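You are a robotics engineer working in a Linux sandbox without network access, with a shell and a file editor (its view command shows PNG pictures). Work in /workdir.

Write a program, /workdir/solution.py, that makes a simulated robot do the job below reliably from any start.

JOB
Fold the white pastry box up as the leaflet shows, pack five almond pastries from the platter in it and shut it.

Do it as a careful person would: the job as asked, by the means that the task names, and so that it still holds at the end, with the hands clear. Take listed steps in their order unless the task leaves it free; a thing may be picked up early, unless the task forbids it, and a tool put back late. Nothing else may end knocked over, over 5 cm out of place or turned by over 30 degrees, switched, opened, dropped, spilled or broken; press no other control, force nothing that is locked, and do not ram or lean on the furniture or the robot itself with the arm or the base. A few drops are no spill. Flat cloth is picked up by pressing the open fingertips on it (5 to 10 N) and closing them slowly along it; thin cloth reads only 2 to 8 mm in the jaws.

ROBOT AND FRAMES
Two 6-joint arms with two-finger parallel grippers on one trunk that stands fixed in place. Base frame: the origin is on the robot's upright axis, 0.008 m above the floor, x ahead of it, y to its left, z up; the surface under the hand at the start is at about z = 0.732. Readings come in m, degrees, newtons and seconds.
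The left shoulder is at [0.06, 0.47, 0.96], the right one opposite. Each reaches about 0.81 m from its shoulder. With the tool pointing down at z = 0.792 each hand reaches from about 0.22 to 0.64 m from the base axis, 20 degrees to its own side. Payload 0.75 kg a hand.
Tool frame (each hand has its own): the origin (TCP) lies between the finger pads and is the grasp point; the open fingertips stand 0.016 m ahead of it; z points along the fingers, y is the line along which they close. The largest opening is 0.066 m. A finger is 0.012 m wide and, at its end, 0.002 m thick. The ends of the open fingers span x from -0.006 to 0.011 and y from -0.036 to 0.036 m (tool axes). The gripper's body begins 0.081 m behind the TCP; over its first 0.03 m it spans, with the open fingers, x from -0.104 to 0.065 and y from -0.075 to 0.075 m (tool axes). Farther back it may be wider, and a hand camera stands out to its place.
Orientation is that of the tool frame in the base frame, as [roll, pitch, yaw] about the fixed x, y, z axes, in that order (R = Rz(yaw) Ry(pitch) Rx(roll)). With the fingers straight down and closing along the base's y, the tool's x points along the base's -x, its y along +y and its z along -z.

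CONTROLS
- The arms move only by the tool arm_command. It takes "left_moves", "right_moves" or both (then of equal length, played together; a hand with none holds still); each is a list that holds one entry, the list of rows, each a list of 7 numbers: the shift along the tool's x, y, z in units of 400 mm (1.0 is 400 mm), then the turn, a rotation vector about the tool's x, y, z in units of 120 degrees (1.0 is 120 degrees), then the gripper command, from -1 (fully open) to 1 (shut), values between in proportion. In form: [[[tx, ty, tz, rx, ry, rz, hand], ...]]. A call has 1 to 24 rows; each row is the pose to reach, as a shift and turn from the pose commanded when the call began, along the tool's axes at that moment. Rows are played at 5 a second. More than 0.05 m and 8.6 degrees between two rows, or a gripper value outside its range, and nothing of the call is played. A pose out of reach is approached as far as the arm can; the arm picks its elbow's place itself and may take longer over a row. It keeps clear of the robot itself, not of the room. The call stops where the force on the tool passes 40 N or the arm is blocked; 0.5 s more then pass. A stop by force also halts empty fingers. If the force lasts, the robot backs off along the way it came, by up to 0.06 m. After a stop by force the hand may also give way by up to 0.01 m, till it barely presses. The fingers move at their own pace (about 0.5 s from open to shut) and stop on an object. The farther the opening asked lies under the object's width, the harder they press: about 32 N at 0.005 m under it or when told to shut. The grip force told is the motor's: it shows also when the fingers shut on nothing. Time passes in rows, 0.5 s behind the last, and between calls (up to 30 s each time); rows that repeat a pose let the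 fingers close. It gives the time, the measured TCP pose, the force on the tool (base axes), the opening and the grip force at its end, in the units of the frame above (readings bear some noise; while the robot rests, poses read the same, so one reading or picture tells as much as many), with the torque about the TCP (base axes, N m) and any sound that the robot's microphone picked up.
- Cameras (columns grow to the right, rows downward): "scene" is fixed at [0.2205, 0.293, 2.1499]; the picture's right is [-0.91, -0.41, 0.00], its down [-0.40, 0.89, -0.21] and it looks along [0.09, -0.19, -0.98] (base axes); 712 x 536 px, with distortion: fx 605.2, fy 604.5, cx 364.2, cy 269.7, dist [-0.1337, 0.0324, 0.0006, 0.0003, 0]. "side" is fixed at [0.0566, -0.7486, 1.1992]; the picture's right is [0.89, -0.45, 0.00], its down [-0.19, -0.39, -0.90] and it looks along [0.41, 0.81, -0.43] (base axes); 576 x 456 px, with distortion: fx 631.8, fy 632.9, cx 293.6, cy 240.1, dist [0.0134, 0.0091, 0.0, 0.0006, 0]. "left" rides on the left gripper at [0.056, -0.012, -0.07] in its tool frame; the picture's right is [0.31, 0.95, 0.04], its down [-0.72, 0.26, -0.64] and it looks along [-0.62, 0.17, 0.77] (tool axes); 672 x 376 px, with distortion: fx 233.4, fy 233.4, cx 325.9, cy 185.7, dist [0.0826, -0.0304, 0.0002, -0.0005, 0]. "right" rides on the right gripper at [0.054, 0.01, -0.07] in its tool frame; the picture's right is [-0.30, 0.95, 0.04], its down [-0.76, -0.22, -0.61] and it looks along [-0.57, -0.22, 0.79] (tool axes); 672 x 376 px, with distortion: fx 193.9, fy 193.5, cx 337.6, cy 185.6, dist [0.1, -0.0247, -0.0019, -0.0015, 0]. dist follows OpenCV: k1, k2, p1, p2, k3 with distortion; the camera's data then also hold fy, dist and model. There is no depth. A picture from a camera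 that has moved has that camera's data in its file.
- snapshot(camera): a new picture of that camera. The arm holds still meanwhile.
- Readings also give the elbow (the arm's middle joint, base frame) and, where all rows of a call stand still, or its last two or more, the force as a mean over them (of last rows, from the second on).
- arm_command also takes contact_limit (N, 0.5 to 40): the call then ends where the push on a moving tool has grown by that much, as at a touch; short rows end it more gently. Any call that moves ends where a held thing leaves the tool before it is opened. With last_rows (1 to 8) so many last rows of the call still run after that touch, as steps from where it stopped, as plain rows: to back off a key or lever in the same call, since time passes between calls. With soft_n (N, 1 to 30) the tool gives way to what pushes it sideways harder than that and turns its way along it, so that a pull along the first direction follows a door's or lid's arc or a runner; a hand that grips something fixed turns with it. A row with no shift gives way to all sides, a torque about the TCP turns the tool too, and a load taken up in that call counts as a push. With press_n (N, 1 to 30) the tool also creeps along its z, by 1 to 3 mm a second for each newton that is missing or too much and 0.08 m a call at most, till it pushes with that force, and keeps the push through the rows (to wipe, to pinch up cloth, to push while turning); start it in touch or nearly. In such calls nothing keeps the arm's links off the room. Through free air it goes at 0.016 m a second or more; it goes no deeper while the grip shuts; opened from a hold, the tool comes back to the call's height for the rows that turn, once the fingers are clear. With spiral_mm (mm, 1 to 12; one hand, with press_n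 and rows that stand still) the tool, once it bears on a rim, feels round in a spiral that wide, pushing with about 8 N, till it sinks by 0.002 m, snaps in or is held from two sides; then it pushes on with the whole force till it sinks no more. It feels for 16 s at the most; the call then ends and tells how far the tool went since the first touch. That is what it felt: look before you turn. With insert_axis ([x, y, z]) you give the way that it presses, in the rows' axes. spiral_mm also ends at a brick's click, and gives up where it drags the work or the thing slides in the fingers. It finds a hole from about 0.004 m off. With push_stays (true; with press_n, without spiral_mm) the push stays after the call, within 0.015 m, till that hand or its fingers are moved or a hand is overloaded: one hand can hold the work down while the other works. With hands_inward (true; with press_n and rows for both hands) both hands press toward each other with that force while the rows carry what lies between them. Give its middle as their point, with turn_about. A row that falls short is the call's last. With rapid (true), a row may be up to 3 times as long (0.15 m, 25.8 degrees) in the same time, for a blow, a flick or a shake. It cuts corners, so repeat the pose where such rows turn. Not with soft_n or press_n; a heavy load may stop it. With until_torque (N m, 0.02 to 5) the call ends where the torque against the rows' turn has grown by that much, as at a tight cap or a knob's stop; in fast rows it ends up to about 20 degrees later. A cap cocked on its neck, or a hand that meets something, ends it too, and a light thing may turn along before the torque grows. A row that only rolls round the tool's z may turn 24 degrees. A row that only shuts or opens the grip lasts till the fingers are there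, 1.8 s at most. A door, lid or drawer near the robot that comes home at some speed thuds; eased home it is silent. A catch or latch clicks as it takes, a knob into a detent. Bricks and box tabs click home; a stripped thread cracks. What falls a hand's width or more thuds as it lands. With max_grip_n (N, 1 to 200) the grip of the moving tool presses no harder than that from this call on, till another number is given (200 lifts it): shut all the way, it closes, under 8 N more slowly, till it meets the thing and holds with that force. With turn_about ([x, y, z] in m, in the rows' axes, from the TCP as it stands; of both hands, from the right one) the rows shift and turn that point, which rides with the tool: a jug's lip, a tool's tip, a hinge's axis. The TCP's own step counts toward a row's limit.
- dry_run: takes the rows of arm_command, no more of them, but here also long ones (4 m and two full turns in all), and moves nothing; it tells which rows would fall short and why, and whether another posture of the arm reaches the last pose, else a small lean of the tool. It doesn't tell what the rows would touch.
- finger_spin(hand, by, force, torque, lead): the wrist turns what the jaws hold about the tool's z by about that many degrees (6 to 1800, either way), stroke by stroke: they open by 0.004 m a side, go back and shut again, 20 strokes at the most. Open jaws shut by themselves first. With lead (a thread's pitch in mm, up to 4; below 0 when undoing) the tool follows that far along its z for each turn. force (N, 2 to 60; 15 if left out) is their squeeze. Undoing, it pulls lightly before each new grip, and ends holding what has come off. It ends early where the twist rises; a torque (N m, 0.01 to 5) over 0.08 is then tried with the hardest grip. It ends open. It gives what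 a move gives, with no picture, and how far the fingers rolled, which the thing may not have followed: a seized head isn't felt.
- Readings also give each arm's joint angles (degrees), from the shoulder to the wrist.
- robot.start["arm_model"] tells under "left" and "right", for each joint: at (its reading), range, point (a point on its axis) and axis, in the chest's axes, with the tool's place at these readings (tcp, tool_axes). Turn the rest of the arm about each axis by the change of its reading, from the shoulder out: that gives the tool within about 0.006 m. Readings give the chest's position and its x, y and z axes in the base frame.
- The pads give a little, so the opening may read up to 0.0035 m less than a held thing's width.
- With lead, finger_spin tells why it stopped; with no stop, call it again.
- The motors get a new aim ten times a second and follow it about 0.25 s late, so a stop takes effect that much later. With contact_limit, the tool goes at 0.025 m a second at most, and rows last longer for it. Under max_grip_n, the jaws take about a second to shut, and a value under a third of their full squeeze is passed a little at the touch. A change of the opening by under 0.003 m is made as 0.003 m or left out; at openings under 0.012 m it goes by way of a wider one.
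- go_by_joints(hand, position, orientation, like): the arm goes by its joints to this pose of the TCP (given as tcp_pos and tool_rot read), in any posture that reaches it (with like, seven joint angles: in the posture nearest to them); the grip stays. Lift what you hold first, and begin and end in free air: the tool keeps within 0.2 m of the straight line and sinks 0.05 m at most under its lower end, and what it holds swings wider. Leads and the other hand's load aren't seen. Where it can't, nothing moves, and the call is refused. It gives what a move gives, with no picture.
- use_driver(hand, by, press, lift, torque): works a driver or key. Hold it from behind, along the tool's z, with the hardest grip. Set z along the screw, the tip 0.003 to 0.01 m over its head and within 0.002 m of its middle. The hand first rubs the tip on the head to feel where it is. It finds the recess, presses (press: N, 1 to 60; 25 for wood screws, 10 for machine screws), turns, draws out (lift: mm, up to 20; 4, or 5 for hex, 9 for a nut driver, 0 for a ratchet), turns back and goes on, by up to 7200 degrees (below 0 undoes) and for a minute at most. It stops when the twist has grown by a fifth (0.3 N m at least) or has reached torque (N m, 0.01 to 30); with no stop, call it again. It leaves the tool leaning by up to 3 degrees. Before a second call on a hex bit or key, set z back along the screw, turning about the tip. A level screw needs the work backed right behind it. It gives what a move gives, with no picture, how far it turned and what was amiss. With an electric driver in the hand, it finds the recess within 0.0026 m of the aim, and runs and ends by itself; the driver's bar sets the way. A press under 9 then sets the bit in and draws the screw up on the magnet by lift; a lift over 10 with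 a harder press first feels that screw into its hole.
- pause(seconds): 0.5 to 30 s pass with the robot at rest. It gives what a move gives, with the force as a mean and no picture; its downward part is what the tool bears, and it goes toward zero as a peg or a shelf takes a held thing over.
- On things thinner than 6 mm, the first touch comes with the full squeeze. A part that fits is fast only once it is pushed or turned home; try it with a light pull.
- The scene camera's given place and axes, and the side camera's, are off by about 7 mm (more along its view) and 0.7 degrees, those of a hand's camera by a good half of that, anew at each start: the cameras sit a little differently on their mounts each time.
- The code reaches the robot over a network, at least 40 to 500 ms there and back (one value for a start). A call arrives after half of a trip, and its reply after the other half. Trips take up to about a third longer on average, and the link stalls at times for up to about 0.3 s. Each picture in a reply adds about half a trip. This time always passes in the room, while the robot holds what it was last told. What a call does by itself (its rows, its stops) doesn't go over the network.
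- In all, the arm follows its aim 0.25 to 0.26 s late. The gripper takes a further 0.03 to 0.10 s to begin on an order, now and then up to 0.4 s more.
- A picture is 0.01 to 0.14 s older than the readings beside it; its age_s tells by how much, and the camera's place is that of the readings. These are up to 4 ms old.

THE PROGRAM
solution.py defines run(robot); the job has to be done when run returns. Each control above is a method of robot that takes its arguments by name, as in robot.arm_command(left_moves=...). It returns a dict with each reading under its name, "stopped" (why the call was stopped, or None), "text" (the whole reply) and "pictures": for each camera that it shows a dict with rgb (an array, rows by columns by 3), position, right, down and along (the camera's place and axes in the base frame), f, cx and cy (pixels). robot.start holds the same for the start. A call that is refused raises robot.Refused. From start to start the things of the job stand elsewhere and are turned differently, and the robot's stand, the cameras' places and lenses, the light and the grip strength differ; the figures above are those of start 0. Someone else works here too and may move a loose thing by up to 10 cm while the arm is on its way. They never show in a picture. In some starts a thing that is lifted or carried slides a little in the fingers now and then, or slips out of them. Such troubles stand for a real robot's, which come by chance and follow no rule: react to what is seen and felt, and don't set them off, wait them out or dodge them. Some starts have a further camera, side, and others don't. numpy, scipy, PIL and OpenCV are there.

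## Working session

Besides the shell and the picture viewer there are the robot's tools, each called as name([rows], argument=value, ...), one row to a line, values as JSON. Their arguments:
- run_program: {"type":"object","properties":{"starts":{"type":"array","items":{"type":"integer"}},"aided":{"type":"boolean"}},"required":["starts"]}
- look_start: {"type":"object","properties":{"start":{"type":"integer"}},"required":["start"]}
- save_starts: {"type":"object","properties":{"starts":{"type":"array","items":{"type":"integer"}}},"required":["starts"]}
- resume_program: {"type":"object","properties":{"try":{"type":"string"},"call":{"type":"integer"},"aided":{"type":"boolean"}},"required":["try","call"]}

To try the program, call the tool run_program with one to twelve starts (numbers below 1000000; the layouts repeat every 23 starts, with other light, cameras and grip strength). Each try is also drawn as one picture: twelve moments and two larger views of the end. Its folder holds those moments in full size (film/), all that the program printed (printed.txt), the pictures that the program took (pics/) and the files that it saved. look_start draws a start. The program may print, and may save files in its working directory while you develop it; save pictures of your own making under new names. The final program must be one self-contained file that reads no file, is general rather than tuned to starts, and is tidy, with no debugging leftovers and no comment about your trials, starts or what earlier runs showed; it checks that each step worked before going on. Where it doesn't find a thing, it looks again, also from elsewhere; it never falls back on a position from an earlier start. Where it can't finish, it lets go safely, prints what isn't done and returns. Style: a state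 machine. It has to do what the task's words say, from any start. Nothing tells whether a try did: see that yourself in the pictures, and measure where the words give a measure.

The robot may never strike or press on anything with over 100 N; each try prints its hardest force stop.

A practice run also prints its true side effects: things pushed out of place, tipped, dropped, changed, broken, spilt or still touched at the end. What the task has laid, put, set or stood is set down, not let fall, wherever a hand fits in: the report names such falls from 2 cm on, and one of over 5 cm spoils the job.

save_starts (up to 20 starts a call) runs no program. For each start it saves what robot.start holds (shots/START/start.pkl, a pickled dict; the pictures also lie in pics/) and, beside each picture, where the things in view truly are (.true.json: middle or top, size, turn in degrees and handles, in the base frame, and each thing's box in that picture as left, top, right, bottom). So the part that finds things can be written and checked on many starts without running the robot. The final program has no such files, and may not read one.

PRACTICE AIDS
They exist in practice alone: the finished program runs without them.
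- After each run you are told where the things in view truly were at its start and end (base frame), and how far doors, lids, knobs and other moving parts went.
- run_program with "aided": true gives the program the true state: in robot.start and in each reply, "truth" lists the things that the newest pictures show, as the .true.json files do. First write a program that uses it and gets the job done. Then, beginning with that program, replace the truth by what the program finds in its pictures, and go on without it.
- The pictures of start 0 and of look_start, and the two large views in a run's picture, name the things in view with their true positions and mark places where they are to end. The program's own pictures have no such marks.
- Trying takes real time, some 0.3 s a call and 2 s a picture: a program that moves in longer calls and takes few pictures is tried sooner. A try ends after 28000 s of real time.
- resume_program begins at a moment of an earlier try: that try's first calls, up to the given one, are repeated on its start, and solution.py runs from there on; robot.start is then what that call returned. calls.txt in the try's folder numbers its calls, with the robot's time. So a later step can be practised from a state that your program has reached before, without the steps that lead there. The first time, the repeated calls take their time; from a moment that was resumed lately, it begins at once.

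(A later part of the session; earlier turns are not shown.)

```bash
cd /workdir && cat src/crust.py src/pack.py
```

```text
class Crust:
    """What one picture shows of the pastries: in the box, on the platter and, with `on_wood`, on the bare table."""

    def __init__(self, view, box, platter, on_wood=True):
        self.view, self.platter, self.on_wood = view, platter, on_wood
        self.faces, self.level = box.drawing(view.pose[:3, 3]), box.pose[2, 3] + 0.002 + Pastry.HEIGHT / 2
        charts = [Map(view, pose, 0.012 - half, half - 0.012, 0.003) for pose, half in (platter, (box.pose, vec(0.1, 0.08)))]
        hues = [np.r_[0, self.hue(chart)[chart.bright > 0.22]] for chart in charts]
        self.tints = [np.clip(np.percentile(hue, 25), -0.5, 0.6) for hue in hues]
        self.full = np.clip(max(np.percentile(hue, 97) for hue in hues), 0.9, 1.6)

    @staticmethod
    def hue(chart):
        return chart.tan / np.clip(chart.bright, 0.55, 1)

    def evidence(self, chart, others):
        """1 on a pastry's crust and sugar, -1 on what lies under one, and about 0 where one could be hidden."""
        labels, on_table = chart.draw(self.faces), self.view.backdrop.bears(chart.points[..., :2])
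        foreign = ramp(self.view.palette.foreign(chart.rgb), 0.06, 0.14) * (on_table & self.on_wood)
        on_platter = beyond(*np.moveaxis(chart.onto(self.platter[0]), -1, 0), self.platter[1]) < 0
        covered = ndimage.binary_erosion((labels > 0) | on_platter, iterations=int(0.007 / chart.cell), border_value=1)
        tint, size = np.where(on_platter, *self.tints), int(0.024 / chart.cell)
        crust = ramp((self.hue(chart) - tint) / (self.full - tint), 0.2, 0.5) * np.maximum(covered, foreign)
        light = ndimage.uniform_filter(crust * chart.bright, size) / (ndimage.uniform_filter(crust, size) + 0.01)
        found = np.maximum(crust, ndimage.grey_closing(crust, size) * ramp(chart.bright - light, -0.12, 0))
        evidence = found - (1 - found) * (labels < 2) * ramp(chart.bright, 0.15, 0.3)
        return np.where(self.cover(chart, *others), np.float32(-0.1), evidence)

    def cover(self, chart, *pastries):
        image = np.zeros(chart.tan.shape, np.float32)
        for pastry in pastries:
            cv2.fillConvexPoly(image, cv2.convexHull(np.round(16 * chart.cells(pastry.skin())).astype(np.int32)), 1, shift=4)
        return image

    def fit(self, pastry, others, reach):
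        """The pastry moved by up to `reach` to where it is seen, and how fully it is seen there."""
        pose = frame(tool_axes(UP, pastry.pose[:3, 1]), (*pastry.pose[:2, 3], self.level))
        chart = Map(self.view, pose, (-0.085, -0.055), (0.085, 0.055), 0.001)
        evidence, options = self.evidence(chart, others), []
        for yaw in range(-9, 10):
            turned = pose @ frame(turn(UP, yaw))
            stencil = cv2.blur(self.cover(chart, Pastry(turned)), (13, 5))
            score, move = chart.match(evidence, stencil, reach)
            options.append((Pastry(move @ turned), (score - abs(yaw)) / stencil.sum()))
        return max(options, key=lambda option: option[1])

    def refit(self, pastries, others=()):
        """These pastries, each where it is seen if it is, and whether it is."""
        pastries, seen = list(pastries), [False] * len(pastries)
        for reach, k in itertools.product((0.01, 0.005), range(len(pastries))):
            pastry, share = self.fit(pastries[k], [*others, *pastries[:k], *pastries[k + 1:]], reach)
            seen[k] = share > 0.45
            pastries[k] = pastry if seen[k] else pastries[k]
        return pastries, seen

    def search(self, known, expected, middle):
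        """The known pastries, the expected ones that are seen, and further ones that are seen round `middle`."""
        pastries = known + list(itertools.compress(*self.refit(expected, known)))
        chart = Map(self.view, shift(*middle[:2], self.level), (-0.27, -0.33), (0.27, 0.33), 0.0025)
        while len(pastries) < PASTRIES:
            score, pose = chart.find(self.evidence(chart, pastries), contrast(Pastry.HALF, 0.008, 1, 0.007, 0.5), 0.07, range(0, 180, 5))
            pastry, share = self.fit(Pastry(pose), pastries, 0.004)
            if score < 0.75 or share < 0.6:
                break
            pastries.append(pastry)
        return pastries[:PASTRIES]


class Packer(Folder):
    """Moves the pastries into the box."""

    def __init__(self, robot):
        super().__init__(robot)
        self.pastries, self.pulled = [], np.zeros(3)

    def slots(self):
        """Places in the box, in the order of packing: one along the back wall and four side by side before it."""
        return [Pastry(self.box.pose @ frame(turn(UP, yaw), (u, v, HALF + Pastry.HEIGHT / 2)))
                for u, v, yaw in [(0, 0.058, 0)] + [(u, -0.02, 90) for u in np.linspace(0.066, -0.066, PASTRIES - 1)]]

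    def plan_packing(self):
        """Tasks that stand for setting the pastries down."""
        first, far, *_, near = self.slots()
        return [Task(self.right, [F], 0.045, 30) for F in (first.hold(18), far.hold(0), near.hold(0))]

    def overhead_views(self):
        """One after another: the scene camera's view, and steep views of the box and of the platter from the right hand."""
        arm = self.right
        self.park(*self.arms)
        view = self.confirm()
        self.locate_platter(view)
        yield view
        for pose in (self.box.pose, self.platter[0]):
            for slope, heading in itertools.product((85, 70, 55), range(90, -270, -30)):
                q = self.sighting(arm, pose[:3, 3], heading, slope, 0.25, 0)
                if q is not None and self.ease(arm, [q], OPEN, self.box.blocks(), True, self.aside(arm)) == 1:
                    self.travel(arm, q)
                    self.take(self.robot.pause(seconds=0.5))
                    yield self.look(arm.name)
                    break

    def find_pastries(self):
        found, middle = [], (self.box.pose[:3, 3] + self.platter[0][:3, 3]) / 2
        for view in self.overhead_views():
            expected = [pastry for pastry in self.pastries if not any(pastry.lies_at(other) for other in found)]
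            found = Crust(view, self.box, self.platter, on_wood=view.posture is None).search(found, expected, middle)
            if len(found) == PASTRIES:
                break
        self.pastries = found

    def packed(self, pastry):
        """Whether the pastry lies in the box, clear of where the wings and the flap go."""
        u, v, _ = apply(inv(self.box.pose), pastry.skin()).T
        return np.abs(u).max() < 0.101 and v.min() > -0.081 and v.max() < 0.092

    def inside(self, pastry):
        return (np.abs(apply(inv(self.box.pose), pastry.pose[:3, 3])[:2]) < (0.11, 0.1)).all()

    def free_beside(self, pastry, others):
        """How far it is free on each side of the pastry, below 0 if its own place isn't. A wall counts as closer for its height."""
        free = []
        for side in (-1, 1):
            points = apply(pastry.pose, np.outer(side * np.arange(0, 0.14, 0.001), (0, 1, 0)))
            clear = [np.cumprod(outside(other.pose, Pastry.HALF, points) > 0).sum() / 1000 - Pastry.WIDTH / 2 for other in others]
            wall = np.cumprod(np.abs(outside(self.box.pose @ shift(0, 0.05, 0), (0.112, 0.137), points)) > 0.003).sum() / 1000
            free.append(min([max(0, wall - Pastry.WIDTH / 2) / 3, *clear]))
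        return vec(*free)

    @staticmethod
    def tilts(free):
        """The tilts of the closing line at which the lower finger's back keeps within the free room."""
        return [tilt for tilt in (0, 10, -10, 18, -18, 26, -26)
                if abs(tilt) <= 10 or 0.002 + 0.015 * np.tan(np.radians(abs(tilt) + 24)) < free[int(tilt < 0)]]

    def plan_transfer(self, arm, n, k):
        """The best task that takes pastry n to slot k: its worth, its ease and the task."""
        pastry, others, options = self.pastries[n], self.pastries[:n] + self.pastries[n + 1:], []
        free, level, best = self.free_beside(pastry, others), self.box.pose[2, 3] + 0.088, (-99.0, -99.0, None)
        by_rim = np.abs(outside(*self.platter, apply(pastry.pose, [(0, -0.024, 0), (0, 0.024, 0)]))) < 0.013
        room = np.clip(free / 2, 0.002, 0.008 - 0.004 * by_rim)
        for slot in (Pastry(self.slots()[k].pose @ frame(turn(UP, yaw))) for yaw in (0, 180)):
            there = self.free_beside(slot, others)
            options += [(abs(first) / 60 + abs(first - last) / 90, first, slot.rolled(last - first))
                        for first in self.tilts(free) for last in self.tilts(there) if abs(first - last) <= 30 and min(there) > -0.008]
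        for cost, tilt, slot in sorted(options, key=lambda option: option[0]):
            if best[0] < 0.9 - cost:
                pick, place = (thing.hold(tilt, 0.005 * by_rim) for thing in (pastry, slot))
                over = [shift((level - F[2, 3]) * UP) @ F for F in (pick, place)]
                rise = room[int(tilt < 0)] * abs(sin(tilt)) + 0.002 * by_rim.any()
                beside = shift(rise * UP) @ pick @ shift(0, (room[1] - room[0]) / 2, 0)
                task = Task(arm, [beside, pick, *over, place], Pastry.WIDTH + room.sum(), 40, -0.05 * pick[:3, 2])
                worth, ease, _ = self.choose(task, least=0)
                best = max(best, (worth - cost, ease, task), key=lambda option: option[0])
        return best

    def next_transfer(self):
        """The task, the pastry and the slot that come next, or None.

        A slot beyond the right hand's reach is filled by the left, with a pastry that was laid in a later slot.
        """
        places = [next((k for k, slot in enumerate(self.slots()) if pastry.lies_at(slot) and self.packed(pastry)), PASTRIES)
                  for pastry in self.pastries]

        def urgency(n):
            return self.inside(self.pastries[n]), np.linalg.norm(self.pastries[n].pose[:3, 3] - self.right.chain.shoulder)

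        for n in sorted(range(len(places)), key=urgency, reverse=True):
            for k in sorted(set(range(places[n])) - set(places)):
                _, ease, task = max((self.plan_transfer(arm, n, k) for arm in self.arms), key=lambda option: option[0])
                if ease > 0.2:
                    return task, n, k

    def pull_platter(self):
        """Draw the platter nearer, because what is left on it lies out of reach."""
        pose, half = self.platter
        if not any(outside(pose, half, pastry.pose[:3, 3]) < 0 for pastry in self.pastries) or np.linalg.norm(self.pulled) > 0.1:
            raise Trouble("no further pastry is in sight and in reach")
        points = apply(pose, [(*half * xy, 0) for xy in itertools.product(np.linspace(-1, 1, 25), repeat=2)])
        for swing in (0, 20, -20, 40, -40):
            move = 0.04 * turn(UP, swing) @ unit((self.right.chain.shoulder - pose[:3, 3]) * (1, 1, 0))
            if self.backdrop.bears((points + move)[:, :2]).mean() > 0.85 and clearance(specks(points + move), self.box.blocks()) > 0.005:
                return self.move_platter(move)
        raise Trouble("there is no room to draw the platter nearer")

    def move_platter(self, move):
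        """Pinch the platter's rim where that is nearest to the right shoulder, and slide it."""
        arm, (pose, half) = self.right, self.platter
        way = apply(inv(pose), arm.chain.shoulder)[:2] / half
        across = np.eye(3)[np.abs(way).argmax()]
        point = way / np.abs(way).max() * (half - np.where(across[:2], 0.002, 0.025))
        F = pose @ frame(tool_axes(-UP, across), (*point, -0.002))
        self.press(Task(arm, [F, shift(move) @ F], 0.036, 30), 3); self.note('rim', arm)
        self.play(Path(arm).to(gap=0, rows=5).to()); self.note('pinched', arm)
        self.check_grip(arm, "platter's rim", most=0.014)
        self.play(Path(arm).to(shift(move) @ F, step=0.005).to()); self.note('slid', arm)
        self.pulled = self.pulled + move
        self.withdraw(arm, 0.024)

    def push_off(self, side, point):
        """Slide a finger down the inside of a side wall, and push away the pastry that lies against it at this point."""
        H = self.box.crease(side)
        along = np.clip(apply(inv(H), point)[0], -0.055, 0.055)
        frames = [straddle(H, tip, 0, 0.036, along) for tip in (
            (-0.008, 0.04), (-0.001, 0.036), (-0.001, 0.022), (-0.007, 0.016), (-0.018, 0.014), (-0.013, 0.018))]
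        path = self.approach(Task(self.left, frames, 0.036, 30, 0.04, False))
        for F in frames:
            path.to(F, rows=4)
        self.play(path); self.note('pushed', self.left)
        self.withdraw(self.left)

    def pack_one(self):
        """Bring a hand over the next pastry, look at it from there, and move it."""
        for pastry in filter(self.inside, self.pastries):
            u = apply(inv(self.box.pose), pastry.skin())[:, 0]
            if np.abs(u).max() > 0.101:
                return self.push_off("far side" if u.mean() > 0 else "near side", pastry.skin()[np.abs(u) > 0.098].mean(0))
        transfer = self.next_transfer()
        if transfer is None:
            return self.pull_platter()
        task, n, k = transfer
        self.play(self.approach(task, alone=False))
        found, seen = Crust(self.look(task.arm.name), self.box, self.platter).refit(self.pastries)
        self.pastries[n] = found[n]
        task = self.plan_transfer(task.arm, n, k)[2]
        if not seen[n] or task is None:
            raise Trouble("the pastry is not where it was")
        self.note(f'slot {k} {task.arm.name} gap {task.gap:.3f} tilt {np.degrees(np.arcsin([task.frames[2][2, 1], task.frames[-1][2, 1]])).round()}')
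        self.move_pastry(task)
        self.pastries[n] = self.slots()[k]

    def move_pastry(self, task):
        """Take a pastry with a light grip, carry it low over the front wall and set it down."""
        arm, (_, beside, pick, high, over, place) = task.arm, task.frames
        self.play(self.approach(task, alone=False).to(beside @ shift(0, 0, -0.008), step=0.012).to(beside, rows=3).to()); self.note('at', arm)
        short = arm.tips[2, 3] - beside[2, 3]
        for rise in short * (short > 0.004) + vec(0, 0.002, 0.004):
            self.play(Path(arm).to(gap=0).to(shift(rise * UP) @ pick, rows=4).to(rows=3), max_grip_n=4); self.note('grip', arm)
            if arm.gap < 0.0345:
                break
        self.check_grip(arm, "pastry", 0.018, 0.044)
        pick, high, over, place = (shift(rise * UP) @ F for F in (pick, high, over, place))
        self.play(Path(arm).to(high, step=0.015).to(over, step=0.03).to()); self.note('carried', arm)
        self.check_grip(arm, "pastry", 0.018, 0.044)
        try:
            self.confirm()
        except Trouble:
            self.set_down(arm, high, pick)
            raise
        self.set_down(arm, over, place)

    def set_down(self, arm, over, place):
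        self.play(Path(arm).to(over, step=0.03).to(shift(0.008 * UP) @ place, step=0.012).to(place, rows=3).to()); self.note('down', arm)
        self.play(Path(arm).to(gap=arm.gap + 0.007).to(rows=3), max_grip_n=200)
        self.play(Path(arm).to(place @ shift(0, 0, -0.02), step=0.007).to(over, step=0.02))
```

```bash
cd /workdir && cat src/view.py src/job.py
```

```text
class View:
    """One picture with its lens; `pose` is the camera's frame in the base frame."""

    def __init__(self, picture):
        self.rgb = cv2.GaussianBlur(np.asarray(picture["rgb"]).astype(np.float32), (0, 0), 0.6)
        axes = np.column_stack([picture["right"], picture["down"], picture["along"]])
        self.pose = frame(Rotation.from_matrix(axes).as_matrix(), picture["position"])
        self.focal = vec(picture["f"], picture.get("fy", picture["f"]))
        self.centre = vec(picture["cx"], picture["cy"])
        self.dist = np.asarray(picture.get("dist", np.zeros(5)), float)
        self.size = vec(self.rgb.shape[1], self.rgb.shape[0])
        radii = np.arange(0, 3, 0.01)
        self.widest = radii[self.bend(np.outer(radii, (1, 0)))[:, 0].argmax()]
        self.posture = self.palette = self.backdrop = None

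    def bend(self, xy):
        k1, k2, p1, p2, k3 = self.dist
        x, y = xy[..., 0], xy[..., 1]
        r = x * x + y * y
        gain = 1 + r * (k1 + r * (k2 + r * k3))
        return np.stack([x * gain + 2 * p1 * x * y + p2 * (r + 2 * x * x),
                         y * gain + p1 * (r + 2 * y * y) + 2 * p2 * x * y], -1)

    def pixels(self, points):
        P = apply(inv(self.pose), points)
        xy = P[..., :2] / np.maximum(P[..., 2:], 1e-4)
        over = np.maximum(np.linalg.norm(xy, axis=-1, keepdims=True) / self.widest, 1)
        return self.bend(xy / over) * over * self.focal + self.centre

    def inside(self, pixels):
        return ((pixels > 2) & (pixels < self.size - 3)).all(-1)

    def colours(self, pixels):
        """The colours at these pixels; black outside the picture."""
        return sample(self.rgb, pixels) * self.inside(pixels)[..., None]


def sample(image, pixels, kind=cv2.INTER_LINEAR):
    flat = np.clip(pixels.reshape(-1, 2), -9, 9999).astype(np.float32)
    count = len(flat)
    flat = np.resize(flat, (count // 1000 + 1, 1000, 2))
    out = cv2.remap(image, flat, None, kind, borderMode=cv2.BORDER_REPLICATE)
    return out.reshape(-1, *image.shape[2:])[:count].reshape(*pixels.shape[:-1], *image.shape[2:])


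def ramp(x, low, high):
    return np.clip((x - low) / (high - low), 0, 1).astype(np.float32)


class Palette:
    """How a camera shows the white card and the wooden table."""

    def __init__(self, colours):
        colours = colours.reshape(-1, 3)
        colours = colours[colours[:, 0] > 0.4 * np.percentile(colours[:, 0], 98)]
        tint = colours[:, 2] / colours[:, 0]
        split = np.percentile(tint, (3, 97)).mean()
        for _ in range(10):
            split = (tint[tint < split].mean() + tint[tint > split].mean()) / 2
        pale = colours[tint > split]
        self.wood = np.median(colours[tint < split], axis=0)
        self.card = np.median(pale[pale[:, 0] >= np.median(pale[:, 0])], axis=0)

    def white(self, rgb):
        """1 on well-lit card, 0 on wood and on black."""
        mix = vec(-self.wood[2] / self.wood[0], 0, 1)
        return (rgb @ mix / (self.card @ mix)).astype(np.float32)

    def tan(self, rgb):
        """1 on wood, more on crust, 0 on anything colourless."""
        mix = vec(0.5, 0.5, -1) / self.card
        return (rgb @ mix / (self.wood @ mix)).astype(np.float32)

    def bright(self, rgb):
        return rgb[..., 0] / self.card[0]

    def foreign(self, rgb):
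        """How far a colour lies from that of wood in light or shade."""
        shade = np.minimum(1.08, rgb @ self.wood / (self.wood @ self.wood))
        return np.linalg.norm(rgb - self.wood * shade[..., None], axis=-1) / np.linalg.norm(self.wood)

    def grey(self, rgb):
        """1 on anything colourless, 0 on wood."""
        return self.white(rgb) / np.maximum(self.bright(rgb), 0.05)


class Map:
    """A picture laid out on the xy plane of `pose`, between two corners."""

    def __init__(self, view, pose, low, high, cell=0.002):
        self.pose, self.low, self.cell = pose, vec(*low), cell
        self.eye = apply(inv(pose), view.pose[:3, 3])
        x, y = np.meshgrid(np.arange(low[0], high[0], cell), np.arange(low[1], high[1], cell))
        self.points = apply(pose, np.stack([x, y, 0 * x], -1))
        self.rgb = view.colours(view.pixels(self.points))
        if view.palette:
            self.white, self.bright = view.palette.white(self.rgb), view.palette.bright(self.rgb)
            self.tan, grey = view.palette.tan(self.rgb), ramp(view.palette.grey(self.rgb), 0.3, 0.7)
            self.card = grey * ramp(self.bright, 0.3, 0.5)
            self.wood = (1 - grey) * ramp(self.bright, 0.15, 0.3)
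            self.plain = view.backdrop(self) if view.backdrop else np.ones(grey.shape, bool)

    def cells(self, points):
        """Where the camera sees these points against the plane."""
        P = apply(inv(self.pose), points) - self.eye
        return (self.eye[:2] + P[..., :2] * self.eye[2] / np.maximum(-P[..., 2:], 0.02) - self.low) / self.cell

    def onto(self, pose):
        """Where the lines of sight meet the xy plane of another frame; far off if they don't."""
        eye = apply(inv(pose) @ self.pose, self.eye)
        rays = apply(inv(pose), self.points) - eye
        return eye[:2] + rays[..., :2] / np.maximum(-rays[..., 2:] / eye[2], 1e-3)

    def draw(self, faces):
        """An image of the labels of (label, corners) faces, the later ones on top."""
        image = np.zeros(self.rgb.shape[:2], np.uint8)
        for label, corners in faces:
            cv2.fillPoly(image, [np.round(16 * self.cells(corners)).astype(np.int32)], label, shift=4)
        return image

    def find(self, evidence, weights, size, yaws):
        """The best score and pose of a stencil `weights(x, y)` that reaches `size` from its middle."""
        n = int(size / self.cell)
        x, y = np.meshgrid(*[np.arange(-n, n + 1) * self.cell] * 2)
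        options = []
        for yaw in yaws:
            stencil = weights(x * cos(yaw) + y * sin(yaw), y * cos(yaw) - x * sin(yaw)).astype(np.float32)
            _, best, _, at = cv2.minMaxLoc(cv2.filter2D(evidence, -1, stencil, borderType=cv2.BORDER_REPLICATE))
            options.append((best, frame(self.pose[:3, :3] @ turn(UP, yaw), self.points[at[::-1]])))
        return max(options, key=lambda option: option[0])

    def match(self, evidence, stencil, reach):
        """The best sum of the evidence under a stencil that is shifted by up to `reach`, and that shift."""
        n = int(reach / self.cell)
        sums = cv2.matchTemplate(cv2.copyMakeBorder(evidence, n, n, n, n, cv2.BORDER_CONSTANT), stencil, cv2.TM_CCORR)
        _, best, _, at = cv2.minMaxLoc(sums)
        return best, shift(self.pose[:3, :2] @ (vec(*at) - n) * self.cell)


class State(enum.Enum):
    """The steps of the job, each with the number of turns that it may take."""

    SURVEY = ("finding the flat box", 4)
    SIDES = ("folding the sides up", 45)
    EARS = ("folding the ears in", 24)
    FRONT = ("raising the front wall", 10)
    CREASE = ("bending the inner wall", 10)
    LOCK = ("locking the inner wall", 24)
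    WINGS = ("folding the wings and the flap", 20)
    LID = ("raising the lid", 16)
    PACK = ("packing the pastries", 24)
    SHUT = ("shutting the box", 14)
    DONE = ("", 1)


class Job(Packer):
    """The state machine. In each turn, a state does the next thing that the box is seen to lack, or hands on."""

    def __init__(self, robot):
        super().__init__(robot)
        self.state, self.turns, self.presses = State.SURVEY, collections.Counter(), 0

    def run(self):
        try:
            while self.state is not State.DONE and self.turns[self.state] < self.state.value[1] and self.turn():
                self.turns[self.state] += 1
        finally:
            self.let_go(self.right, self.left)
            self.attempt(self.park, *self.arms)
            if self.state is not State.DONE:
                print("Not done:", ", ".join(state.value[0] for state in list(State)[list(State).index(self.state):-1]))

    def turn(self):
        """One turn of the present state, and a look at what came of it; tells whether the job can go on."""
        drags = self.drags
        following = self.attempt(getattr(self, "on_" + self.state.name.lower() + "_state"))
        self.drags *= self.drags > drags
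        self.state = following or self.state
        return following or self.state is State.SURVEY or any(self.attempt(look) for look in (self.watch, self.search, self.search))

    def attempt(self, action, *arguments):
        """The result of the action, or None if the box had to be moved first or something went wrong."""
        try:
            return action(*arguments)
        except Cramped as cramped:
            self.attempt(self.drag, *cramped.args)
        except Trouble as trouble:
            print(f"While {self.state.value[0]}: {trouble}")
            self.let_go(self.right, self.left)

    def on_survey_state(self):
        self.calibrate()
        return State.SIDES

    def on_sides_state(self):
        angles = self.box.angles
        sides = [side for side in ("near", "far") if angles[side + " side"] < (80 if self.strokes[side + " side"] < 2 else 74)
                 or not self.strokes[side + " side"]]
        if self.box.reversed and len(sides) < 2:
            return self.turn_round(max(self.box.standing_sides, key=angles.get))
        for side in sorted(sides, key=lambda side: angles[side + " side"] + angles[side + " back ear"] < 10):
            wall, ear = side + " side", side + " back ear"
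            try:
                if angles[wall] > 12:
                    return self.press_over(wall) if angles[wall] > 60 else self.turn_up(wall, 139, 0 if angles[wall] < 45 else -12)
                return self.raise_by_ear(side) if angles[ear] > 10 else self.lift_ear(ear)
            except Stuck:
                continue
        if min(angles["near side"], angles["far side"]) < 74:
            raise Stuck("there is no room for the hand")
        return State.EARS

    def on_ears_state(self):
        for name in ("far back ear", "near back ear", "near front ear", "far front ear"):
            if self.box.angles[name] < 74:
                return self.twist_ear(name)
        return State.FRONT

    def on_front_state(self):
        return self.raise_front() if self.box.angles["front"] < 30 else State.CREASE

    def on_crease_state(self):
        return self.crease_front() if self.box.angles["rim"] + self.box.angles["inner"] < 42 else State.LOCK

    def on_lock_state(self):
        if not self.box.locked:
            self.heard, self.presses = "", 0
            return self.lock_front()
        if self.presses >= (1 if self.heard.count("click") >= 2 else 3):
            return State.WINGS
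        self.seat_front()
        self.presses += 1

    def on_wings_state(self):
        angles = self.box.angles
        strokes = [(name, *rest) for name, least, *rest in (("far wing", 45, 140, 3), ("near wing", 45, 140, 3), ("flap", 40, 98, 1))
                   if angles[name] < least]
        if strokes:
            return self.fold_lid(strokes)
        for name in ("near wing", "far wing"):
            if self.strokes[name] < (3 if angles[name] < 87 else 1):
                return self.press_over(name)
        return State.LID

    def on_lid_state(self):
        if self.box.angles["back"] > 34:
            return State.PACK
        if self.box.angles["back"] > 12:
            return self.stand_lid()
        raising, shutting = self.plan_raising(), self.plan_shutting()
        for tasks in ([*self.plan_packing(), *raising, *shutting], [*raising, *shutting], raising):
            try:
                self.make_room(*tasks)
            except Stuck:
                continue
            return self.lift_lid()
        raise Stuck("there is no room for the hands")

    def on_pack_state(self):
        self.find_pastries()
        full = sum(map(self.packed, self.pastries)) == PASTRIES
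        if full and not self.pulled.any():
            return State.SHUT
        if not full:
            with contextlib.suppress(Stuck):
                self.make_room(*self.plan_packing())
        platter = self.things.pop()
        try:
            self.move_platter(-self.pulled) if full else self.pack_one()
        finally:
            self.things.append(platter)

    def on_shut_state(self):
        return self.shut_lid() if self.box.angles["back"] + self.box.angles["lid"] < 172 else State.DONE


def run(robot):
    Job(robot).run()
```

```bash
cd /workdir && cat src/watch.py; cat tools/evalplatter.py; cat tools/ev.py; cat tools/data.py
```

```text
class Watcher(Mover):
    """Finds the things, calibrates the arms and the cameras on the flat blank, and keeps track of the box."""

    ARM_SPREAD = vec(1.5, 0.6, 0.6, 3, 3, 3, 0.4, 0.4, 0.4, 4, 4, 8)

    def __init__(self, robot):
        super().__init__(robot)
        self.scene_mount, self.palettes, self.platter, self.leaflet = np.eye(4), {}, None, []
        self.origin, self.windows = None, {}
        self.lenses = {camera: View(robot.start["pictures"][camera]) for camera in ("scene", *HANDS)}

    def look(self, camera):
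        view = View(self.robot.snapshot(camera=camera)["pictures"][camera])
        if camera in HANDS:
            arm = self.arms[HANDS.index(camera)]
            view.posture = arm.chain.inverse(view.pose @ inv(arm.told_mount), arm.q)
            view.pose = arm.chain.forward(view.posture + arm.offset) @ arm.mount
        else:
            view.pose = view.pose @ self.scene_mount
        view.palette, view.backdrop = self.palettes.get(camera), self.backdrop
        if view.palette is None:
            chart = around(view, self.box, 0.08, 0.005) if self.box else Map(
                view, shift(0, 0, self.table), (0.25, -0.35), (0.62, 0.55), 0.005)
            view.palette = Palette(chart.rgb)
        return view

    def sighting(self, arm, target, heading, slope, distance, roll, lift=0.3):
        """Joint angles that show the target in the part of the hand's picture that the fingers leave free."""
        sight = tool_axes(arm.mount[:3, 2] - lift * arm.mount[:3, 1], vec(0, 1, 0))
        R = turn(UP, heading) @ turn((0, 1, 0), slope - 90) @ DOWN @ turn(UP, roll)
        return arm.angles(frame(R, target - distance * R[:, 2]) @ inv(frame(sight, arm.mount[:3, 3])))

    def find_blank(self):
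        """Look over the table for the flat blank and what stands round it; gives the view."""
        self.park(*self.arms)
        view = self.look("scene")
        options = []
        for guess in (shift(0.42, 0.15, self.table), frame(turn(UP, 180), (0.42, 0.3, self.table))):
            rough = search_box(view, Box(guess), 0.25, range(-88, 89, 4)).pose
            x, _, fitting, plain = align(lambda x: Box(rough @ motion([0, 0, *x])), [view], vec(3, 10, 10, 10), (6, 3, 2))
            options.append((fitting, plain, rough @ motion([0, 0, *x])))
        fitting, plain, pose = max(options, key=lambda option: option[0])
        if fitting < max(150, 0.7 * plain):
            raise Trouble("the flat box is not to be seen")
        self.box, self.palettes["scene"] = Box(pose), view.palette
        self.survey(view)
        return view

    def survey(self, view):
        self.origin, self.table = self.box.pose, self.box.pose[2, 3] - HALF
        self.leaflet = find_leaflet(view, self.box)
        self.locate_platter(view)
        self.backdrop = Backdrop(view, self.box, self.things)

    def locate_platter(self, view):
        platter = find_platter(view, self.table)
        if platter is None:
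            raise Trouble("the platter is not to be seen")
        self.platter = pose, half = platter
        self.things[:] = self.leaflet + [block(pose, (*-half, -0.006), (*half, 0.024))]

    def sight_blank(self, view, box, radii):
        """The blank's pose in the camera's frame and the weights of that measurement, or None."""
        guess = inv(view.pose) @ box.pose
        x, information, fitting, plain = align(lambda x: Box(view.pose @ motion(x) @ guess), [view],
                                               vec(4, 4, 4, 20, 20, 20), radii)
        if fitting < max(50, 0.75 * plain):
            return None
        covariance = np.linalg.inv(information + 1e-4 * np.eye(6)) + np.diag(vec(0.05, 0.05, 0.05, 0.3, 0.3, 0.3) ** 2)
        return motion(x) @ guess, np.linalg.cholesky(np.linalg.inv(covariance)).T

    def survey_postures(self, arm, count):
        """Postures, as unlike each other as can be, from which the hand's camera sees the blank."""
        random, options = np.random.default_rng(0), []
        for _ in range(3000):
            target = apply(self.box.pose, random.uniform((-0.08, -0.14, 0), (0.08, 0.12, 0)) + (0, 0.17 * self.box.reversed, 0))
            q = self.sighting(arm, target, *random.uniform((-180, 40, 0.22, -50), (180, 80, 0.36, 50)))
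            if arm.margin(q) > 12 and len(options) < 120:
                T, balls = arm.chain.forward(q), arm.balls(q, OPEN)
                if T[2, 2] < -0.6 and T[2, 3] > self.table + 0.09 and clearance(balls, self.BODY + self.things) > 0.045:
                    options.append((T[2, 3], q))
        if len(options) < count:
            raise Trouble(f"the {arm.name} hand can't get a view of the box")
        postures, scale = np.array([q for _, q in sorted(options, key=lambda option: -option[0])]), vec(2, 2, 1.5, 1.5, 1.5, 0.6)
        chosen = [postures[0]]
        while len(chosen) < count:
            chosen.append(postures[np.linalg.norm((postures[:, None] - chosen) * scale, axis=2).min(1).argmax()])
        for k in range(1, count):
            chosen[k:] = sorted(chosen[k:], key=lambda q: np.abs(q - chosen[k - 1]).max())
        return chosen

    def adjust(self, sights, x):
        """Fit the joints' offsets, the cameras' mounts and the blank's pose to all sights; gives the misfit of each."""
        def misfit(x):
            blank, parts = self.origin @ motion([0, 0, *x[24:]]), dict(zip(self.arms, x[:24].reshape(2, 2, 6)))
            out = []
            for arm, view, seen, weights in sights:
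                camera = arm.chain.forward(view.posture + parts[arm][0]) @ arm.told_mount @ motion(parts[arm][1])
                out.append(weights @ amounts(inv(camera) @ blank @ inv(seen)))
            return np.concatenate(out)

        for _ in range(2):
            x[:] = refit(misfit, x, np.r_[self.ARM_SPREAD, self.ARM_SPREAD, 2, 25, 25, 25], 30, 2)[0]
        for arm, (offset, mount) in zip(self.arms, x[:24].reshape(2, 2, 6)):
            arm.offset, arm.mount = offset, arm.told_mount @ motion(mount)
        self.box = Box(self.origin @ motion([0, 0, *x[24:]]))
        return np.abs(misfit(x)).reshape(-1, 6).max(1)

    def calibrate(self):
        """Look at the blank from many postures, to learn where the fingers and the cameras truly are."""
        scene, sights = self.find_blank(), []
        before, x = self.box, np.zeros(28)
        for arm in self.arms:
            for q in self.survey_postures(arm, 12):
                self.travel(arm, q)
                self.take(self.robot.pause(seconds=0.5))
                view = self.look(arm.name)
                rough = sum(sight[0] is arm for sight in sights) < 4
                seen = None if rough else self.sight_blank(view, self.box, (8, 5, 3, 2))
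                seen = seen or self.sight_blank(view, search_box(view, self.box, 0.07, range(-9, 10, 3)), (20, 12, 8, 5, 3, 2))
                if seen:
                    sights.append((arm, view, *seen))
                    misfits = self.adjust(sights, x)
                self.note('sight %s' % (seen and misfits.round(1)[-3:]))
            self.park(arm)
        for arm in self.arms:
            good = [sight[1] for k, sight in enumerate(sights) if sight[0] is arm and misfits[k] < 5]
            if len(good) < 7:
                raise Trouble(f"the {arm.name} hand's views of the box don't agree")
            self.palettes[arm.name] = Palette(np.vstack([around(view, self.box, 0.08, 0.01).rgb for view in good]))
            lit = self.palettes[arm.name].bright(np.max([view.rgb for view in good], 0)) > 0.5
            self.windows[arm.name] = cv2.blur(np.pad(lit[3:-3, 3:-3], 3).astype(np.float32), (15, 15))
        self.scene_mount = self.scene_mount @ self.scene_error(scene, before)
        calibrated = self.box.pose
        view = self.find_blank()
        if np.abs(amounts(inv(calibrated) @ self.box.pose)[2:5]).max() > 1.5:
            raise Trouble("the box was moved while it was being looked at")
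        self.box = Box(calibrated)
        self.survey(view)

    def scene_error(self, view, box):
        """The least change of the scene camera's pose that puts the blank, seen as `box`, where the arms found it."""
        seen = self.sight_blank(view, box, (3, 2, 2))
        if seen is None:
            raise Trouble("the flat box is not to be seen")

        def misfit(x):
            error = amounts(inv(view.pose @ motion(x)) @ self.box.pose @ inv(seen[0]))
            return np.r_[5 * seen[1] @ error, x / (0.7, 0.7, 0.7, 7, 7, 14)]

        return motion(optimize.least_squares(misfit, np.zeros(6)).x)

    def lookout(self, arm):
        """Bring the hand to where its camera sees the box from the side and leaves the scene camera's view free."""
        points, lens, eye = self.box.rim()[::5], self.lenses[arm.name], self.lenses["scene"].pose[:3, 3]
        middle, beside, blocks = points.mean(0), self.aside(arm), self.box.blocks() + self.doubts()
        facing = yaw_of(self.box.pose) + 180 * self.box.reversed + (-15 if arm is self.left else 75)

        def worth(q):
            if arm.margin(q) < 10 or q[2] > 142 or arm.is_barred([q]):
                return -9.0
            lens.pose, balls = arm.chain.forward(q + arm.offset) @ arm.mount, arm.balls(q, arm.gap)
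            shown = sample(self.windows[arm.name], lens.pixels(points)) * ~hidden(points, lens.pose[:3, 3], beside)
            best = middle - 0.3 * vec(cos(45) * cos(facing), cos(45) * sin(facing), -sin(45))
            return (1.5 * shown.mean() - hidden(points, eye, balls + (0, 0, 0, 0.01)).mean()
                    - 1.5 * np.linalg.norm(lens.pose[:3, 3] - best) - np.abs(q - arm.q).max() / 3000)

        options = [self.sighting(arm, middle, facing + swing, *rest) for swing, *rest in itertools.product(
            range(-45, 46, 15), (38, 48, 58), (0.3, 0.37), (-160, -50, -20, 0, 20, 50, 160), (0.15, 0.45))]
        for q in sorted(options, key=worth, reverse=True):
            if self.ease(arm, [q], arm.gap, blocks, True, beside) == 1:
                if worth(q) > worth(arm.q) + 0.08:
                    self.travel(arm, q)
                return

    def see(self, *arms):
        """Look at the box from above and with these hands, and bring its model up to date."""
        for arm in arms:
            self.lookout(arm)
        self.play(*(Path(arm).to(arm.tips, OPEN, rows=2).to(rows=2) for arm in arms), max_grip_n=200)
        self.track([self.look(camera) for camera in ["scene"] + [arm.name for arm in arms]])

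    def watch(self):
        self.see(*self.arms)
        return True

    def search(self):
        """Look for the box farther afield, at first with the arms out of the way."""
        self.let_go(*self.arms)
        self.park(*self.arms)
        view = self.look("scene")
        boxes = [search_box(view, box, 0.3, range(-60, 61, 4)) for box in self.guesses()]
        evidence = Evidence(view, boxes)
        self.box = max(boxes, key=lambda box: evidence.score(box.frames()))
        return self.watch()

    def track(self, views):
        """Fit the box to the views, of which the first is from above."""
        boxes = [box if box.tipped else search_box(views[0], box, 0.14, range(-30, 31, 3)) for box in self.guesses()]
        boxes += [guess for guess, box in zip(self.guesses(), boxes) if np.linalg.norm((guess.pose - box.pose)[:, 3]) > 0.012]
        evidence = [Evidence(view, boxes) for view in views]
        box = Tracker(evidence, boxes[0]).solve(boxes)
        self.misfit = evidence[0].misfit(box)
        if evidence[0].misfit(box) > 0.08:
            raise Trouble("the box doesn't look as it should")
        self.box, self.seen = box, dict(box.angles)

    def approach(self, task, alone=True):
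        """Bring the hand to its task, and make sure that the box has stayed where it was."""
        path = super().approach(task, alone)
        if not (task.partner or self.engaged(self.other(task.arm))):
            self.confirm()
        return path

    def confirm(self):
        """A view from above that shows the box still in its place."""
        view = self.look("scene")
        found = search_box(view, self.box, 0.12, range(-18, 19, 3))
        evidence = Evidence(view, [self.box, found])
        if evidence.score(found.frames()) > evidence.score(self.box.frames()) + 1200:
            raise Trouble("the box has been moved")
        return view
"""evalplatter.py [patch]: platter fit vs the fit on the emptied platter (last packing look)"""
exec(open('/workdir/tools/data.py').read())
for f in sys.argv[1:]: exec(open(f).read())
ims=[]
for d in sorted(glob.glob('runs/07[14-9]_*')+glob.glob('runs/069_*')+glob.glob('runs/08*')):
    if not os.path.exists(d+'/log.pkl'): continue
    L=load(d[5:]); E=[e for e in L['log'] if e['kind']=='pastries']
    if not E: continue
    call=max(c for c in L['snaps'] if c<=L['log'][0]['call']); v=[v for v in E[0]['views'] if v[0]=='scene'][-1]
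    vs=[getview(L,('scene',call,v[2],None))]+[getview(L,[v for v in e['views'] if v[0]=='scene'][-1]) for e in (E[0],E[-1])]
    F=[find_platter(w,L['table']) for w in vs]; o=[]
    for pose,half in F[:2]:
        D=inv(F[2][0])@pose; o.append((round(D[0,3]*1000),round(D[1,3]*1000),round((yaw_of(D)+90)%180-90),round(1000*(half[0]-F[2][1][0]))))
    T=[t for t in truth(int(d.split('start')[1])%23) if t['name']=='platter']; tr=T and np.round(1000*apply(inv(F[0][0]),T[0]['centre'])[:2]).astype(int).tolist()
    if np.abs(o).max()>6 or tr and np.abs(tr).max()>6: print(d[5:],*o,'true',tr)
"""ev.py RUN_K:CALL:view ...: chart and pastry evidence, platter outline"""
exec(open('/workdir/tools/data.py').read())
ims=[]
for a in sys.argv[1:]:
    r,c,k=a.split(':'); L=load(r.replace('_','_start')); e=[e for e in L['log'] if e['call']<=int(c) and e['kind'] in('pastries','hover')][-1]
    w=getview(L,e['views'][int(k)]); box=Box(*e['fit']); c=Crust(w,box,e['platter']); mid=(box.pose[:3,3]+e['platter'][0][:3,3])/2
    chart=Map(w,shift(*mid[:2],c.level),(-.22,-.3),(.22,.24),.002); ev=c.evidence(chart,[])
    im=np.clip(chart.rgb,0,255).astype(np.uint8)[...,::-1].copy(); pose,half=e['platter']
    cv2.polylines(im,[chart.cells(apply(pose,[(*half*s,0) for s in ((1,1),(1,-1),(-1,-1),(-1,1))])).astype(np.int32)],True,(0,255,0))
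    for p in c.search([],[],mid): cv2.polylines(im,[cv2.convexHull(chart.cells(p.skin()).astype(np.int32))],True,(255,0,0))
    print(a,np.round(c.tints,2),round(c.full,2))
    ims.append(np.hstack([im,np.dstack([(127*(ev+1)).astype(np.uint8)]*3)])[::-1])
grid([ims[k:k+3] for k in range(0,len(ims),3)])
exec(open('/workdir/tools/lib.py').read())
def thaw(f):
    if not (isinstance(f, tuple) and len(f) == 3 and isinstance(f[0], str)): return f
    o = object.__new__(globals()[f[1]]); o.__dict__.update({k: thaw(v) for k, v in f[2].items()}); return o
def load(run):
    d='/workdir/runs/'+run; L=pickle.load(open(d+'/log.pkl','rb'))
    snaps=[int(l.split()[0]) for l in open(d+'/calls.txt') if 'snapshot' in l]
    files=sorted((f for f in glob.glob(d+'/pics/*.png') if not os.path.basename(f).startswith('000_')),key=lambda f:int(os.path.basename(f).split('_')[0]))
    if len(files)<len(snaps): snaps=[c-snaps[-len(files)] for c in snaps[-len(files):]]
    if 'frozen' in L: L['backdrop']=thaw(L['frozen'])
    L['files']=files; L['snaps']=snaps; L['file']=dict(zip(snaps,files)); return L
def getview(L,v):
    cam,call,pose,tr=v[:4]; f=next(L['file'][c] for c in range(call,call-4,-1) if cam in L['file'].get(c,'')); assert cam in f,(cam,f)
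    j=json.load(open(f[:-4]+'.json')); j['rgb']=cv2.imread(f)[...,::-1]; w=View(j); w.pose=pose; w.raw=j['rgb']
    w.palette=Palette.__new__(Palette); w.palette.wood,w.palette.card=L['palettes'][cam]; w.camera=cam; w.backdrop=backdrop(L) if pose is not None else None; return w
def backdrop(L):
    if 'backdrop' not in L:
        call=max(c for c in L['snaps'] if c<=L['log'][0]['call']); v=getview(L,('scene',call,None,None)); j=json.load(open(L['file'][call][:-4]+'.json')); j['rgb']=v.raw
        v.pose=View(j).pose@L['scene_mount']; L['backdrop']=Backdrop(v,Box(L['origin']),L['things'])
    return L['backdrop']
def overlay(ev,boxes,scale=1):
    im=np.clip(ev.chart.rgb,0,255).astype(np.uint8)[...,::-1].copy(); r=ev.region
    im=(0.75*im+0.25*np.dstack([255*(r>0.5),0*r,255*(r<-0.5)])).astype(np.uint8); im=cv2.resize(im,None,fx=scale,fy=scale)
    for b,c in zip(boxes,((0,255,0),(0,0,255),(255,0,0))):
        for n,T in zip(PANELS,b.frames()): cv2.polylines(im,[np.round(16*((ev.chart.cells(apply(T,PANELS[n].outline))+.5)*scale-.5)).astype(np.int32)],True,c,1,cv2.LINE_AA,4)
    return im[::-1]
def grid(rows,f='/tmp/m.png'):
    rs=[]
    for r in rows:
        h=max(i.shape[0] for i in r); rs.append(np.hstack([np.pad(i,((0,h-i.shape[0]),(0,0),(0,0))) for i in r]))
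    w=max(r.shape[1] for r in rs); cv2.imwrite(f,np.vstack([np.pad(r,((0,0),(0,w-r.shape[1]),(0,0))) for r in rs]))
def short(n): return ''.join(w[0] for w in n.split()) if ' ' in n else n
def job(run,k=-1):
    L=load(run); i=int(run.split('start')[1])
    class R: start=start(i%23); Refused=Exception
    j=Job(R); e=L['log'][k]; j.box=Box(*e['fit']); j.table,j.things,j.leaflet,j.platter=L['table'],L['things'],L['leaflet'],L['platter']
    j.windows={h:cv2.resize(w.astype(np.float32),(672,376)) for h,w in L['windows'].items()}
    for a,c in zip(j.arms,L['arms']): a.offset,a.mount,a.told_mount=c; a.q=j.PARK.copy()
    return j,L
```

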